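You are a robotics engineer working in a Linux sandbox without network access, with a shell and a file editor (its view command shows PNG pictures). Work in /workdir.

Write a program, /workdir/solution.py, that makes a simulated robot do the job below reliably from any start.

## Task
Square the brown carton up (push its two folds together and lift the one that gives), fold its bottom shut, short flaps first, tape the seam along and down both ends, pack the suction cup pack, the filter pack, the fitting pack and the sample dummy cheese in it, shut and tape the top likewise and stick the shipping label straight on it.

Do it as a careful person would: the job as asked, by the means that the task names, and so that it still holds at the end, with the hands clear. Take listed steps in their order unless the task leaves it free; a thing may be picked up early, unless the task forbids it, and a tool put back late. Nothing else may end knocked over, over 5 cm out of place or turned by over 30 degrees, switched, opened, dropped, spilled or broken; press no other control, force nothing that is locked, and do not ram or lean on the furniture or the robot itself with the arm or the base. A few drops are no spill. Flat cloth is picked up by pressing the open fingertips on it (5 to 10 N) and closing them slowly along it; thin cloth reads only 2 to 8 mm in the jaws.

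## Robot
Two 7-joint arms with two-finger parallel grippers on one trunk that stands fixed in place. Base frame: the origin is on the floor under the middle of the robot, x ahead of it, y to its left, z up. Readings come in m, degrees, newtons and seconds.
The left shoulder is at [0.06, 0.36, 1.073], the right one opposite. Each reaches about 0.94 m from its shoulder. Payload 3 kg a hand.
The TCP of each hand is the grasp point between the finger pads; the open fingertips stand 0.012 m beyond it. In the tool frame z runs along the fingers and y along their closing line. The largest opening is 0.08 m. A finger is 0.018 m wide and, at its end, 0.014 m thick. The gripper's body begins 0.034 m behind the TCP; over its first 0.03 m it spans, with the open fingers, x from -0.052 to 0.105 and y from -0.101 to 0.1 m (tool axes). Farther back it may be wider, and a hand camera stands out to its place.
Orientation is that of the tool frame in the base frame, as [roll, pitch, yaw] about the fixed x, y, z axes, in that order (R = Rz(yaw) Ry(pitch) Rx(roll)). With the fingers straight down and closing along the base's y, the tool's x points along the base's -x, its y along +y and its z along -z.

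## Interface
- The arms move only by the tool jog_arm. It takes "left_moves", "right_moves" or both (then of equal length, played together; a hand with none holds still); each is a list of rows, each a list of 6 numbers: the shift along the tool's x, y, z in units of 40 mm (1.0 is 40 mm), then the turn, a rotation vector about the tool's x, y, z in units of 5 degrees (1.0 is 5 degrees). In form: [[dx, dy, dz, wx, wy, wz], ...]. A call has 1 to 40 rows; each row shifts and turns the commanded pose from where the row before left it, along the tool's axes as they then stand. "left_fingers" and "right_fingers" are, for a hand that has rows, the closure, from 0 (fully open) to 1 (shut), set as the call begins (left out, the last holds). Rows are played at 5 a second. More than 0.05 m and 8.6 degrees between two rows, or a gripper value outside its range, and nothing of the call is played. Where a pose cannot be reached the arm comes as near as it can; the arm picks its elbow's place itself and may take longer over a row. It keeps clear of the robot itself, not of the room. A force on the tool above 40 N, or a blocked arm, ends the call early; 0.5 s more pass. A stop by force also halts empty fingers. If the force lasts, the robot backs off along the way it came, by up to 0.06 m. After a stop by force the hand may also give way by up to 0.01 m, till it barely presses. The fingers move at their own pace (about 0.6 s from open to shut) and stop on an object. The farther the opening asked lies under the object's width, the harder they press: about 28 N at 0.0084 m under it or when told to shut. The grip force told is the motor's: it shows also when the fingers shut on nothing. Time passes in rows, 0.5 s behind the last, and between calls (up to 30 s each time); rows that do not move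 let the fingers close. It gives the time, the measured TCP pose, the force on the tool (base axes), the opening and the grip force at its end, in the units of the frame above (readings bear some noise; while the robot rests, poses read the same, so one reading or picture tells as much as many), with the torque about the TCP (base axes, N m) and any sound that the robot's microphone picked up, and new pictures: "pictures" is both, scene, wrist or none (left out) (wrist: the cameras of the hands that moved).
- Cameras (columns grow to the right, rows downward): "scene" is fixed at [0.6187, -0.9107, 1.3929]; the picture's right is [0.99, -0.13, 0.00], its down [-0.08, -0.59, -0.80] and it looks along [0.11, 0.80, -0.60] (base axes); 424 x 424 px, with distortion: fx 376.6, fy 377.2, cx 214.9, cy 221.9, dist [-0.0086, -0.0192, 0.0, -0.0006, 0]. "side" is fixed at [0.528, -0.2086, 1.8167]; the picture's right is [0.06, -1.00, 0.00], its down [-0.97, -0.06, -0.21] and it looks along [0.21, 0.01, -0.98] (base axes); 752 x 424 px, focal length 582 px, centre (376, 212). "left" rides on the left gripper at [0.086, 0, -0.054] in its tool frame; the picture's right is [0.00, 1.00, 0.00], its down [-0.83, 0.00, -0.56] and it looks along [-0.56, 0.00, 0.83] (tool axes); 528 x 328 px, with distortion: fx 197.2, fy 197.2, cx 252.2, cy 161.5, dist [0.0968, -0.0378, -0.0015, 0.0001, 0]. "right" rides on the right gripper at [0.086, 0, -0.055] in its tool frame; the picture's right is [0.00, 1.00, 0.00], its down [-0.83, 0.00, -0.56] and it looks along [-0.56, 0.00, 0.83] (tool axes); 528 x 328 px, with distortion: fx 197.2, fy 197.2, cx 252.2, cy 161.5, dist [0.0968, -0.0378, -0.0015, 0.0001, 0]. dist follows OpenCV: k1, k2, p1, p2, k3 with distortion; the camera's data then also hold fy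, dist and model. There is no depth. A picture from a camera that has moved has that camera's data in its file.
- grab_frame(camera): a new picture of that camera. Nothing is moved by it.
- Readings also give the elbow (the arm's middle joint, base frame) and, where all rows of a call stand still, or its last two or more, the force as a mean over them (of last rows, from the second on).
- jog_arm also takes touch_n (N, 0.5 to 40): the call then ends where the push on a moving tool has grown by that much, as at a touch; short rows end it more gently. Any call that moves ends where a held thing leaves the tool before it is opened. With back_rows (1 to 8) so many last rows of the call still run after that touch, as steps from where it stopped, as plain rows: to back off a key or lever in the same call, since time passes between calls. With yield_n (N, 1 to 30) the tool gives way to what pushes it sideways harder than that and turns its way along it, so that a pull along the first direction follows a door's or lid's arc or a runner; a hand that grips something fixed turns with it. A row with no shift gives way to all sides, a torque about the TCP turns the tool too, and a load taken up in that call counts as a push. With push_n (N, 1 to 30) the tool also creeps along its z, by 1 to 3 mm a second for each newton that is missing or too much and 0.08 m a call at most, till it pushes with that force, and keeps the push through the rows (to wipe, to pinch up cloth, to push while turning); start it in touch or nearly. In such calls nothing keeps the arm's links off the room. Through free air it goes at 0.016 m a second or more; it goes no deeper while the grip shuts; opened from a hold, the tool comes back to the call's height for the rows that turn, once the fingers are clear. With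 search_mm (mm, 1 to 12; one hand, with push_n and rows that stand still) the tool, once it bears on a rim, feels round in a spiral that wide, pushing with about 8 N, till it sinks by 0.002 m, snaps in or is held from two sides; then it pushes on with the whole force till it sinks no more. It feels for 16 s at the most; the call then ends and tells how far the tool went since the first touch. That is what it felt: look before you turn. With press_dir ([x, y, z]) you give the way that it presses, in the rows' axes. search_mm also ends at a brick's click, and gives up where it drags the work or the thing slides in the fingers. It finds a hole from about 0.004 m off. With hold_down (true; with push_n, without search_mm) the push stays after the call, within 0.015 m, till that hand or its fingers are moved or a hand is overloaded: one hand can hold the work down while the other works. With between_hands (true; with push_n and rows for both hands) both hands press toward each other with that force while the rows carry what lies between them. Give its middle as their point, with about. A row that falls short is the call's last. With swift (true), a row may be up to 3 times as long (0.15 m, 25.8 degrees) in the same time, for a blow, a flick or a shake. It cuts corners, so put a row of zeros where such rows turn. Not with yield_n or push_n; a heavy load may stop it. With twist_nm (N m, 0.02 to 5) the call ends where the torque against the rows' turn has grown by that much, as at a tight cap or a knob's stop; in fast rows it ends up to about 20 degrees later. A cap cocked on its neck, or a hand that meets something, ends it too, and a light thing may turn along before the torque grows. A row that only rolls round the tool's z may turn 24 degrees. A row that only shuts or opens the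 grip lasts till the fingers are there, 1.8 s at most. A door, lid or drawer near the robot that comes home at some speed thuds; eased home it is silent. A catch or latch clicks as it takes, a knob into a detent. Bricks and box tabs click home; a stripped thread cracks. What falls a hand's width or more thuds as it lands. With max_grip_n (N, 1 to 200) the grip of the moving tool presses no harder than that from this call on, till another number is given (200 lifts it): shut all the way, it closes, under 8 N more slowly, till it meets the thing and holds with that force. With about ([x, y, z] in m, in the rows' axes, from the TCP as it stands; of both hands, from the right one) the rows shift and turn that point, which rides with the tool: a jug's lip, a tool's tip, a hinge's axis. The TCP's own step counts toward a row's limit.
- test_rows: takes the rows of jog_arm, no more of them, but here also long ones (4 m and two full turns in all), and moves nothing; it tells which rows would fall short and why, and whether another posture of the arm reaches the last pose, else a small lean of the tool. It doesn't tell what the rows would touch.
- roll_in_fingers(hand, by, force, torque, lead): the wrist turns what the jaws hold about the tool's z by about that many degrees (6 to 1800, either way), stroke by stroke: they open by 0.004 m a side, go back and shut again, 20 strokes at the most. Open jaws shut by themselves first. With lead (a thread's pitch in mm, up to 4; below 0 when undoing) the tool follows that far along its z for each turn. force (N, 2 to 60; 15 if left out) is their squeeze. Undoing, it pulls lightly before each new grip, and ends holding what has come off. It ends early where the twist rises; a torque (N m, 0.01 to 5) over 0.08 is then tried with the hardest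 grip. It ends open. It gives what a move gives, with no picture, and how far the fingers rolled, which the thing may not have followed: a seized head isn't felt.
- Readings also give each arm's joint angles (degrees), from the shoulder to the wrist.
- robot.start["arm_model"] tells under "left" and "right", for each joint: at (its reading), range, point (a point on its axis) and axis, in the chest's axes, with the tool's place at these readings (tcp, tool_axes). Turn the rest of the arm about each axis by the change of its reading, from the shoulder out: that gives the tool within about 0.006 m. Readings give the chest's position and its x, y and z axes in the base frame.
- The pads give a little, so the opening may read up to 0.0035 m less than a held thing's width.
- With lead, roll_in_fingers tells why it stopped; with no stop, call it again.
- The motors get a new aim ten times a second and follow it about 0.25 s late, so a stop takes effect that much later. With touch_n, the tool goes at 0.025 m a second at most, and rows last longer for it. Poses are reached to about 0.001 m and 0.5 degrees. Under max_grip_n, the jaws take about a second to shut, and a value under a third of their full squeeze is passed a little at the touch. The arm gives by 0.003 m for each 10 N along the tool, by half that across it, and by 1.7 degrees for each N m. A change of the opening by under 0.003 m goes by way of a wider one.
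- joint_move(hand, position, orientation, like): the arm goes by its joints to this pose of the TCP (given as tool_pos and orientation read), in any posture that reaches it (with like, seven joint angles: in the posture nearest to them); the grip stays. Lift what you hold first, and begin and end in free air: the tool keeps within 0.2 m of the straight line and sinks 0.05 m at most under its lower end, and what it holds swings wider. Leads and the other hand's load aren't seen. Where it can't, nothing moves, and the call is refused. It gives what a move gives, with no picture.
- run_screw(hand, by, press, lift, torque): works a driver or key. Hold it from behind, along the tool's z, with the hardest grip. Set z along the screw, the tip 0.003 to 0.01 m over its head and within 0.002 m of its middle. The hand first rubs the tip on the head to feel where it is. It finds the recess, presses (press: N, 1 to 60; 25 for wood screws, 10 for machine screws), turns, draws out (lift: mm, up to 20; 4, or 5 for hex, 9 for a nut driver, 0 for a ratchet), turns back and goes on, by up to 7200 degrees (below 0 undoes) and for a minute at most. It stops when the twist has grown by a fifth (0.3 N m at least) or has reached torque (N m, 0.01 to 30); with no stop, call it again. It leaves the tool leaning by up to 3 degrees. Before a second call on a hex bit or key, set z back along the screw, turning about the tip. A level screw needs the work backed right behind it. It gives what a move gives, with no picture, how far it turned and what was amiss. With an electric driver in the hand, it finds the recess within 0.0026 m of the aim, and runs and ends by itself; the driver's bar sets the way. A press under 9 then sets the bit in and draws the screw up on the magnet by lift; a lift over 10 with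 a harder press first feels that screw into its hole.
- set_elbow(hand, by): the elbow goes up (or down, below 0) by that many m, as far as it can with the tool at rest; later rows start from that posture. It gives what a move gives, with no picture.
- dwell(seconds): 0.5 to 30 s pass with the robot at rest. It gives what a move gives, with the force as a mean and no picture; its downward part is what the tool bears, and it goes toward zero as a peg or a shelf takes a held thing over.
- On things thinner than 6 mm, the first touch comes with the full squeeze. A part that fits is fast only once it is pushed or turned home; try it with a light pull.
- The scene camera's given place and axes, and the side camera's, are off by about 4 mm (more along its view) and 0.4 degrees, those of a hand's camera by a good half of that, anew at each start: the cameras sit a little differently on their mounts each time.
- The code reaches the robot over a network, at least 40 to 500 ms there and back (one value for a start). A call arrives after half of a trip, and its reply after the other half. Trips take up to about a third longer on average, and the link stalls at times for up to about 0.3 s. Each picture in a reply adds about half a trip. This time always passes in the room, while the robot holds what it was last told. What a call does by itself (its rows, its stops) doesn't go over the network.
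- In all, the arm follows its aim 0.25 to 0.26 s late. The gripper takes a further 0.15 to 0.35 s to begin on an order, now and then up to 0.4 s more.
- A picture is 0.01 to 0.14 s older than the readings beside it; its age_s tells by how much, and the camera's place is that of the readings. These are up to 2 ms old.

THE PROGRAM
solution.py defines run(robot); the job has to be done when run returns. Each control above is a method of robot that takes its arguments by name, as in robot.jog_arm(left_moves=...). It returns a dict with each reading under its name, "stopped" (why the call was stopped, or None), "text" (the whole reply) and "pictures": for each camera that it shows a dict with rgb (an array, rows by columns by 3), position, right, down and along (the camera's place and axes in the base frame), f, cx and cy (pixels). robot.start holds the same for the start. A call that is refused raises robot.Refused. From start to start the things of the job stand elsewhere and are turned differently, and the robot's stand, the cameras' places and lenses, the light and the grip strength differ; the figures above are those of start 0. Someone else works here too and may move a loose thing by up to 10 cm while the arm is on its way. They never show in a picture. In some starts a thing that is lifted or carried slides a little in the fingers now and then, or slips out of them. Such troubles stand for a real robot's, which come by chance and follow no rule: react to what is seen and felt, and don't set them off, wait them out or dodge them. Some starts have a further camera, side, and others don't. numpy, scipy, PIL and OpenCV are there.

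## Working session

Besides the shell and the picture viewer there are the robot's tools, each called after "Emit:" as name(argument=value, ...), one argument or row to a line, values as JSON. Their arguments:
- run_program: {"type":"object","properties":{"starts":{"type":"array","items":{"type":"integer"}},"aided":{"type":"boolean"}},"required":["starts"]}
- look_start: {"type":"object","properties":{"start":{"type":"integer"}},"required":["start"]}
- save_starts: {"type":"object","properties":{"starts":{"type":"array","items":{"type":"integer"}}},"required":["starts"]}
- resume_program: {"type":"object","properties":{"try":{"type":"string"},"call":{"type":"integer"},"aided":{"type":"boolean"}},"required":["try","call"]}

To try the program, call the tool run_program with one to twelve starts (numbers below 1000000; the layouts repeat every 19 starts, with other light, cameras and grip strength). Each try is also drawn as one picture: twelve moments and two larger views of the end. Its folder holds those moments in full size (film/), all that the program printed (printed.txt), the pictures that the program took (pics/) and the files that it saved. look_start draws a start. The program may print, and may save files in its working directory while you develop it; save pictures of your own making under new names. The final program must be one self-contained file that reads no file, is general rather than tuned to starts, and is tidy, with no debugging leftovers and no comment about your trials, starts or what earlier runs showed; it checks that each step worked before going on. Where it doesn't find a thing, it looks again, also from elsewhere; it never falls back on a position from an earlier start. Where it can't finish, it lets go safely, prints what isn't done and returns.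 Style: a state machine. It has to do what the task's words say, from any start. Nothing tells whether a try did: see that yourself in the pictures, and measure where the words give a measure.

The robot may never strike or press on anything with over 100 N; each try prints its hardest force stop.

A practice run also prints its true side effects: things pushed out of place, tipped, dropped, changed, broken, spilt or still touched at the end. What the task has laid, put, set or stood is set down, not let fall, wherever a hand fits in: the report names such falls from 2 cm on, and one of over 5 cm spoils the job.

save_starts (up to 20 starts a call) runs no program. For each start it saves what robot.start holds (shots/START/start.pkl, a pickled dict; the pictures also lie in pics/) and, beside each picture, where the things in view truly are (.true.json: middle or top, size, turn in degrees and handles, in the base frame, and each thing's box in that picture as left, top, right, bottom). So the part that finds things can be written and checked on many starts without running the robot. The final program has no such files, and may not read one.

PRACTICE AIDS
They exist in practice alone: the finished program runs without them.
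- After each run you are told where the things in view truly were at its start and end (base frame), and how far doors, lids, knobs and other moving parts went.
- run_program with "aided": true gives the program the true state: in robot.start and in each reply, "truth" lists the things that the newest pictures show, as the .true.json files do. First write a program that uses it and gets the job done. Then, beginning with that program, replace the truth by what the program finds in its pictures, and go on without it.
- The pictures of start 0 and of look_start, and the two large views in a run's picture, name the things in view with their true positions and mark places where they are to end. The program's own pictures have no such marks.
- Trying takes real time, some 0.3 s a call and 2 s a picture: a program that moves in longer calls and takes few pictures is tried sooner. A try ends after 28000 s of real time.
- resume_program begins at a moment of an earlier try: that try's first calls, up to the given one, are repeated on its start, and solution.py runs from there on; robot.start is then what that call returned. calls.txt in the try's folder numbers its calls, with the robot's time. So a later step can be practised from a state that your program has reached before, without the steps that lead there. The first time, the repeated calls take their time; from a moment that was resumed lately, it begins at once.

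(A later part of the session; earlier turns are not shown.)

View /workdir/v/a.png

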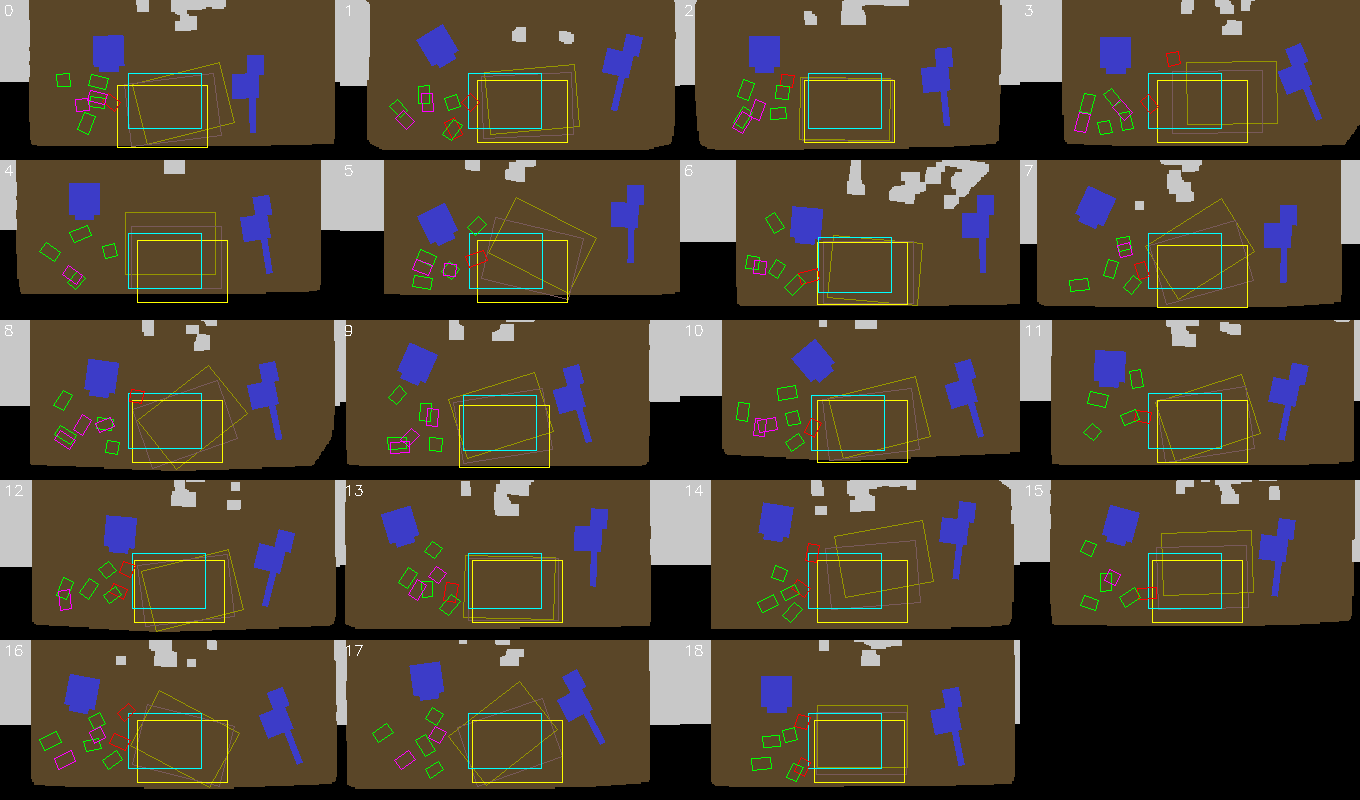

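```bash
cd /workdir; ls; ls src; wc -l src/*
```

```text
__pycache__
camu.py
e0.py
e1.py
exp_square.py
k1.py
kin.py
layouts.py
lib0.py
mont.py
pics
runs
shots
solution.py
src
start0
v
vt.py
dev0.py
p1_arms.py
p2_shot.py
p3_find.py
p5_plan.py
t1.py
   44 src/dev0.py
  245 src/p1_arms.py
   89 src/p2_shot.py
  142 src/p3_find.py
  212 src/p5_plan.py
   23 src/t1.py
  755 total
```

```bash
cd /workdir; cat src/p1_arms.py src/p2_shot.py
```

```text
"""Squares up a flat carton, shuts and tapes its bottom, packs it, shuts and tapes its top and labels it.

The job is a state machine (class Job). Lengths are in metres, angles in degrees, forces in newtons,
and all places are in the base frame.
"""
from typing import NamedTuple

import cv2
import numpy as np
from scipy.optimize import least_squares
from scipy.spatial.transform import Rotation

X, Y, Z = np.eye(3)
HANDS = ("left", "right")
SIDE = {"left": 1, "right": -1}
OTHER = {"left": "right", "right": "left"}
OPENING = 0.08
TIP = 0.012


class Setback(Exception):
    """A step did not work out."""


# ---------------------------------------------------------------- geometry

def sin(angle):
    return np.sin(np.radians(angle))


def cos(angle):
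    return np.cos(np.radians(angle))


def norm(v):
    return float(np.linalg.norm(v))


def unit(v):
    return np.asarray(v, float) / norm(v)


def rot(axis, angle):
    return Rotation.from_rotvec(unit(axis) * np.radians(angle)).as_matrix()


def heading(angle):
    return np.array([cos(angle), sin(angle), 0.0])


def azimuth(v):
    return float(np.degrees(np.arctan2(v[1], v[0])))


def wrap(angle, period=360.0):
    return (angle + period / 2) % period - period / 2


def at_height(p, z):
    return np.array([p[0], p[1], z], float)


def frame(z, x_hint):
    """Tool axes with the fingers along z and the camera's side (x) as near to x_hint as can be."""
    z = unit(z)
    x = unit(x_hint - z * (x_hint @ z))
    return np.column_stack([x, np.cross(z, x), z])


class Pose(NamedTuple):
    p: np.ndarray
    R: np.ndarray

    def shifted(self, d):
        return Pose(self.p + d, self.R)

    def up(self, h):
        return self.shifted(h * Z)

    def at_height(self, z):
        return Pose(at_height(self.p, z), self.R)

    def turned(self, R, about):
        return Pose(about + R @ (self.p - about), R @ self.R)

    @property
    def tip(self):
        return self.p + TIP * self.R[:, 2]


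def pointing(tip, way, dip):
    """Fingertips at tip, pointing along the level direction way and dipped, the camera behind or below."""
    z = way * cos(dip) - Z * sin(dip)
    return Pose(tip - TIP * z, frame(z, -way * sin(dip) - Z * cos(dip)))


def looking(eye, target, behind):
    """The pose that puts the hand's camera at eye, aimed at target, on the hand's side named by behind."""
    along = unit(target - eye)
    up = frame(along, behind)[:, 0]
    R = frame(0.83 * along + 0.56 * up, 0.83 * up - 0.56 * along)
    return Pose(eye - R @ np.array([0.086, 0.0, -0.0545]), R)


# ---------------------------------------------------------------- arms

class Arms:
    """Moves the two arms along lists of poses and keeps their newest readings."""

    STRETCH, WRIST_OFFSET, HAND_LENGTH = 0.712, 0.088, 0.21
    ROLL_RANGE = (-209.0, 119.0)

    def __init__(self, robot):
        self.robot = robot
        self.reply = robot.start
        self.heard = []
        chest = np.array(robot.start["chest position"])
        self.shoulder = {h: chest + np.array([0.06, 0.36 * SIDE[h], 0.0]) for h in HANDS}
        self.aim = {h: self.pose(h) for h in HANDS}

    def pose(self, hand):
        R = Rotation.from_euler("xyz", self.reply[hand + "_orientation"], degrees=True).as_matrix()
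        return Pose(np.array(self.reply[hand + "_tool_pos"], float), R)

    def force(self, hand):
        return np.array(self.reply[hand + "_contact_force"], float)

    def width(self, hand):
        return self.reply[hand + "_grip_width"]

    def joints(self, hand):
        return np.array(self.reply[hand + "_joint angles"], float)

    def slack(self, hand, pose):
        """How much farther the arm could stretch in this pose."""
        z = pose.R[:, 2]
        d = pose.p - self.HAND_LENGTH * z - self.shoulder[hand]
        along = d @ z
        return self.STRETCH - float(np.hypot(norm(d - along * z) - self.WRIST_OFFSET, along))

    def _swing_and_roll(self, hand, pose):
        """The lean of the fingers from straight down, and about the angle that the last joint takes."""
        z = pose.R[:, 2]
        axis = np.cross(-Z, z)
        swing = unit(axis) * np.arctan2(norm(axis), -z[2]) if norm(axis) > 1e-9 else np.zeros(3)
        spin = azimuth(Rotation.from_rotvec(-swing).apply(pose.R[:, 0]))
        roll = SIDE[hand] * (spin - 180 - azimuth(pose.p - self.shoulder[hand]))
        middle = np.mean(self.ROLL_RANGE)
        return swing, middle + wrap(roll - middle)

    def roll_margin(self, hand, pose):
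        roll = self._swing_and_roll(hand, pose)[1]
        return min(roll - self.ROLL_RANGE[0], self.ROLL_RANGE[1] - roll)

    def _between(self, hand, a, b, f):
        """A pose part of the way from a to b, turning the way round that the wrist allows."""
        p = a.p + (b.p - a.p) * f
        turn = Rotation.from_matrix(a.R.T @ b.R)
        if turn.magnitude() < 0.6:
            return Pose(p, a.R @ Rotation.from_rotvec(turn.as_rotvec() * f).as_matrix())
        (swing_a, roll_a), (swing_b, roll_b) = self._swing_and_roll(hand, a), self._swing_and_roll(hand, b)
        spin = SIDE[hand] * (roll_a + (roll_b - roll_a) * f) + 180 + azimuth(p - self.shoulder[hand])
        lean = Rotation.from_rotvec(swing_a + (swing_b - swing_a) * f).as_matrix()
        return Pose(p, lean @ frame(-Z, heading(spin)))

    def _rows_needed(self, hand, a, b, step, turn):
        axes = [self._between(hand, a, b, f).R for f in np.linspace(0, 1, 9)]
        angle = 8 * max(np.degrees(Rotation.from_matrix(r.T @ s).magnitude()) for r, s in zip(axes, axes[1:]))
        return max(1, int(np.ceil(max(norm(b.p - a.p) / step, angle / turn) - 0.02)))

    @staticmethod
    def _rows(start, poses):
        rows = []
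        for a, b in zip([start] + poses, poses):
            turn = np.degrees(Rotation.from_matrix(a.R.T @ b.R).as_rotvec())
            rows.append([float(v) for v in (*(a.R.T @ (b.p - a.p) / 0.04), *(turn / 5))])
        return rows

    def _take(self, reply):
        self.reply = reply
        for line in reply["text"].splitlines():
            if line.startswith("heard:"):
                self.heard += [sound.strip() for sound in line[6:].split(",")]

    def move(self, left=None, right=None, step=0.035, turn=7.5, lf=None, rf=None, **options):
        """Moves through the given poses, both hands in step. True if a touch that was asked for ended it."""
        ways = {h: [w] if isinstance(w, Pose) else list(w) for h, w in zip(HANDS, (left, right)) if w is not None}
        paths = {h: [self.aim[h]] for h in ways}
        for i in range(max(len(w) for w in ways.values())):
            legs = {h: (paths[h][-1], w[min(i, len(w) - 1)]) for h, w in ways.items()}
            count = max(self._rows_needed(h, *leg, step, turn) for h, leg in legs.items())
            for h, leg in legs.items():
                paths[h] += [self._between(h, *leg, j / count) for j in range(1, count + 1)]
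        for hand, closure in zip(HANDS, (lf, rf)):
            if closure is not None:
                options[hand + "_fingers"] = float(closure)
        for first in range(1, len(next(iter(paths.values()))), 40):
            part = {h: path[first:first + 40] for h, path in paths.items()}
            rows = {h + "_moves": self._rows(self.aim[h], poses) for h, poses in part.items()}
            self._take(self.robot.jog_arm(**rows, **options))
            stopped, short = self.reply["stopped"], "out of reach" in self.reply["text"]
            for h, poses in part.items():
                adrift = stopped or short or "push_n" in options
                self.aim[h] = self.pose(h) if adrift else poses[-1]
            if stopped and "touch_n" in options and "as was asked" in stopped:
                return True
            if stopped or short:
                raise Setback(stopped or "a pose was out of reach")
        return False

    def go(self, hand, way, closure=None, **options):
        return self.move(**{hand: way, hand[0] + "f": closure}, **options)

    def true_up(self, *hands):
        """Lets the next move start from the measured pose, which takes out what the arm was off by."""
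        for hand in hands:
            self.aim[hand] = self.pose(hand)

    def grip(self, hand, closure, **options):
        self.go(hand, [self.aim[hand]] * 4, closure, **options)
        return self.width(hand)

    def press(self, hand, force, rows=8, **options):
        """Presses straight down with this force."""
        way = [float(v) for v in self.aim[hand].R.T @ -Z]
        self.go(hand, [self.aim[hand]] * rows, push_n=force, press_dir=way, **options)

    def wound(self, hand):
        q = self.joints(hand)
        return q[1] < 0 or abs(q[0]) > 70 or abs(q[2]) > 70 or abs(q[4]) > 100

    def swing_to(self, hand, pose):
        """Goes to a pose by the joints, into the posture with the elbow up and nothing wound."""
        first = -SIDE[hand] * azimuth(pose.p - self.shoulder[hand])
        like = [first, 25.0, 0.0, 95.0, 0.0, 55.0, float(self._swing_and_roll(hand, pose)[1])]
        orientation = Rotation.from_matrix(pose.R).as_euler("xyz", degrees=True)
        self._take(self.robot.joint_move(hand=hand, position=[float(v) for v in pose.p],
                                         orientation=[float(v) for v in orientation], like=like))
        self.aim[hand] = self.pose(hand)
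        if self.reply["stopped"]:
            raise Setback(self.reply["stopped"])

    def look(self, camera):
        return Shot(self.robot.grab_frame(camera=camera)["pictures"][camera])


# ---------------------------------------------------------------- pictures

def level_grid(centre, half, pitch):
    """Points of a level grid, x growing along its rows and y along its columns."""
    xs, ys = (pitch * np.arange(-round(h / pitch), round(h / pitch) + 1) for h in half)
    return np.asarray(centre, float) + xs[None, :, None] * X + ys[:, None, None] * Y


class Shot:
    """A picture from a hand's camera, white-balanced on the wooden table top."""

    WOOD = np.array([200.0, 152.0, 95.0])
    # log(red / green), log(blue / green) and how far they may stray
    TINTS = {"wood": (0.27, -0.45, 0.17), "plain": (0.0, -0.06, 0.25), "green": (-0.55, -0.4, 0.42),
             "blue": (-0.42, 0.42, 0.42), "orange": (0.56, -1.1, 0.42)}

    def __init__(self, picture):
        self.eye = np.array(picture["position"], float)
        self.axes = np.array([picture[k] for k in ("right", "down", "along")], float)
        self.focal = np.array([picture["f"], picture.get("fy", picture["f"])], float)
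        self.centre = np.array([picture["cx"], picture["cy"]], float)
        self.distortion = list(picture.get("dist", [0.0] * 5))
        self.rgb = np.asarray(picture["rgb"], np.float32)
        self.seen = self._beside_fingers()
        self.colour = self.rgb
        self._maps = {}

    def _lens(self, local):
        depth = np.maximum(local[..., 2], 1e-3)
        x, y = local[..., 0] / depth, local[..., 1] / depth
        k1, k2, p1, p2, k3 = self.distortion
        r = np.minimum(x * x + y * y, 2.6)
        radial = 1 + k1 * r + k2 * r * r + k3 * r ** 3
        bent = [x * radial + 2 * p1 * x * y + p2 * (r + 2 * x * x), y * radial + p1 * (r + 2 * y * y) + 2 * p2 * x * y]
        return np.stack(bent, -1) * self.focal + self.centre

    def pixels(self, points):
        return self._lens((np.asarray(points, float) - self.eye) @ self.axes.T)

    def _beside_fingers(self):
        """1 where the picture is not hidden by the hand's own open fingers."""
        seen = np.ones(self.rgb.shape[:2], np.float32)
        axes = np.array([[0, 1, 0], [-0.83, 0, -0.56], [-0.56, 0, 0.83]])
        outlines = [[(0.036, 0.015), (0.058, 0.015), (0.036, -0.012), (0.062, -0.012)],
                    [(0.04, -0.005), (0.06, -0.005), (0.05, -0.05), (0.1, -0.05)]]
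        for side in (1, -1):
            for outline in outlines:
                corners = np.array([(x, side * y, z) for x in (-0.012, 0.012) for y, z in outline])
                pixels = self._lens((corners - [0.086, 0, -0.0545]) @ axes.T)
                cv2.fillConvexPoly(seen, cv2.convexHull(np.round(pixels).astype(np.int32)), 0)
        return seen

    def sample(self, image, points):
        """The image's values at these points in space (an array of rows by columns by 3); 0 outside."""
        uv = np.clip(self.pixels(points), -9, 9999).astype(np.float32)
        return cv2.remap(image, uv[..., 0], uv[..., 1], cv2.INTER_LINEAR, borderValue=0)

    def wood(self, table):
        """The colour that this picture gives the table top."""
        points = level_grid((0.74, -0.23, table), (0.16, 0.47), 0.005)
        rgb = self.sample(self.rgb, points)[self.sample(self.seen, points) > 0.99]
        warm = (rgb[:, 0] > 1.05 * rgb[:, 1]) & (rgb[:, 1] > 1.15 * rgb[:, 2]) & (rgb[:, 1] > 50)
        return np.median(rgb[warm], axis=0) if warm.sum() > 200 else self.WOOD

    def balance(self, wood):
        self.colour = self.rgb * (self.WOOD / wood).astype(np.float32)
        return self

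    def map(self, name):
        """How much, from 0 to 1, each pixel is of this kind."""
        if name not in self._maps:
            logs = np.log(cv2.GaussianBlur(self.colour, (0, 0), 0.5) + 4)
            grey = logs.mean(axis=2)
            if name in self.TINTS:
                red, blue, spread = self.TINTS[name]
                stray = np.hypot(logs[..., 0] - logs[..., 1] - red, logs[..., 2] - logs[..., 1] - blue)
                kind = np.exp(-(stray / spread) ** 4) * np.clip((grey - np.log(22)) / 0.5, 0, 1)
            elif name == "white":
                kind = self.map("plain") * np.clip((np.exp(grey) - 70) / 90, 0, 1)
            elif name == "black":
                kind = np.clip((110 - np.exp(logs[..., 0])) / 40, 0, 1) * (1 - self.map("wood"))
            else:
                around = cv2.morphologyEx(grey, cv2.MORPH_CLOSE, np.ones((9, 9), np.uint8))
                on_card = np.clip(3 * cv2.blur(self.map("wood"), (17, 17)) - 1.2, 0, 1)
                kind = np.clip((around - grey - 0.06) / 0.4, 0, 1) * on_card
            self._maps[name] = (kind * self.seen).astype(np.float32)
        return self._maps[name]
```

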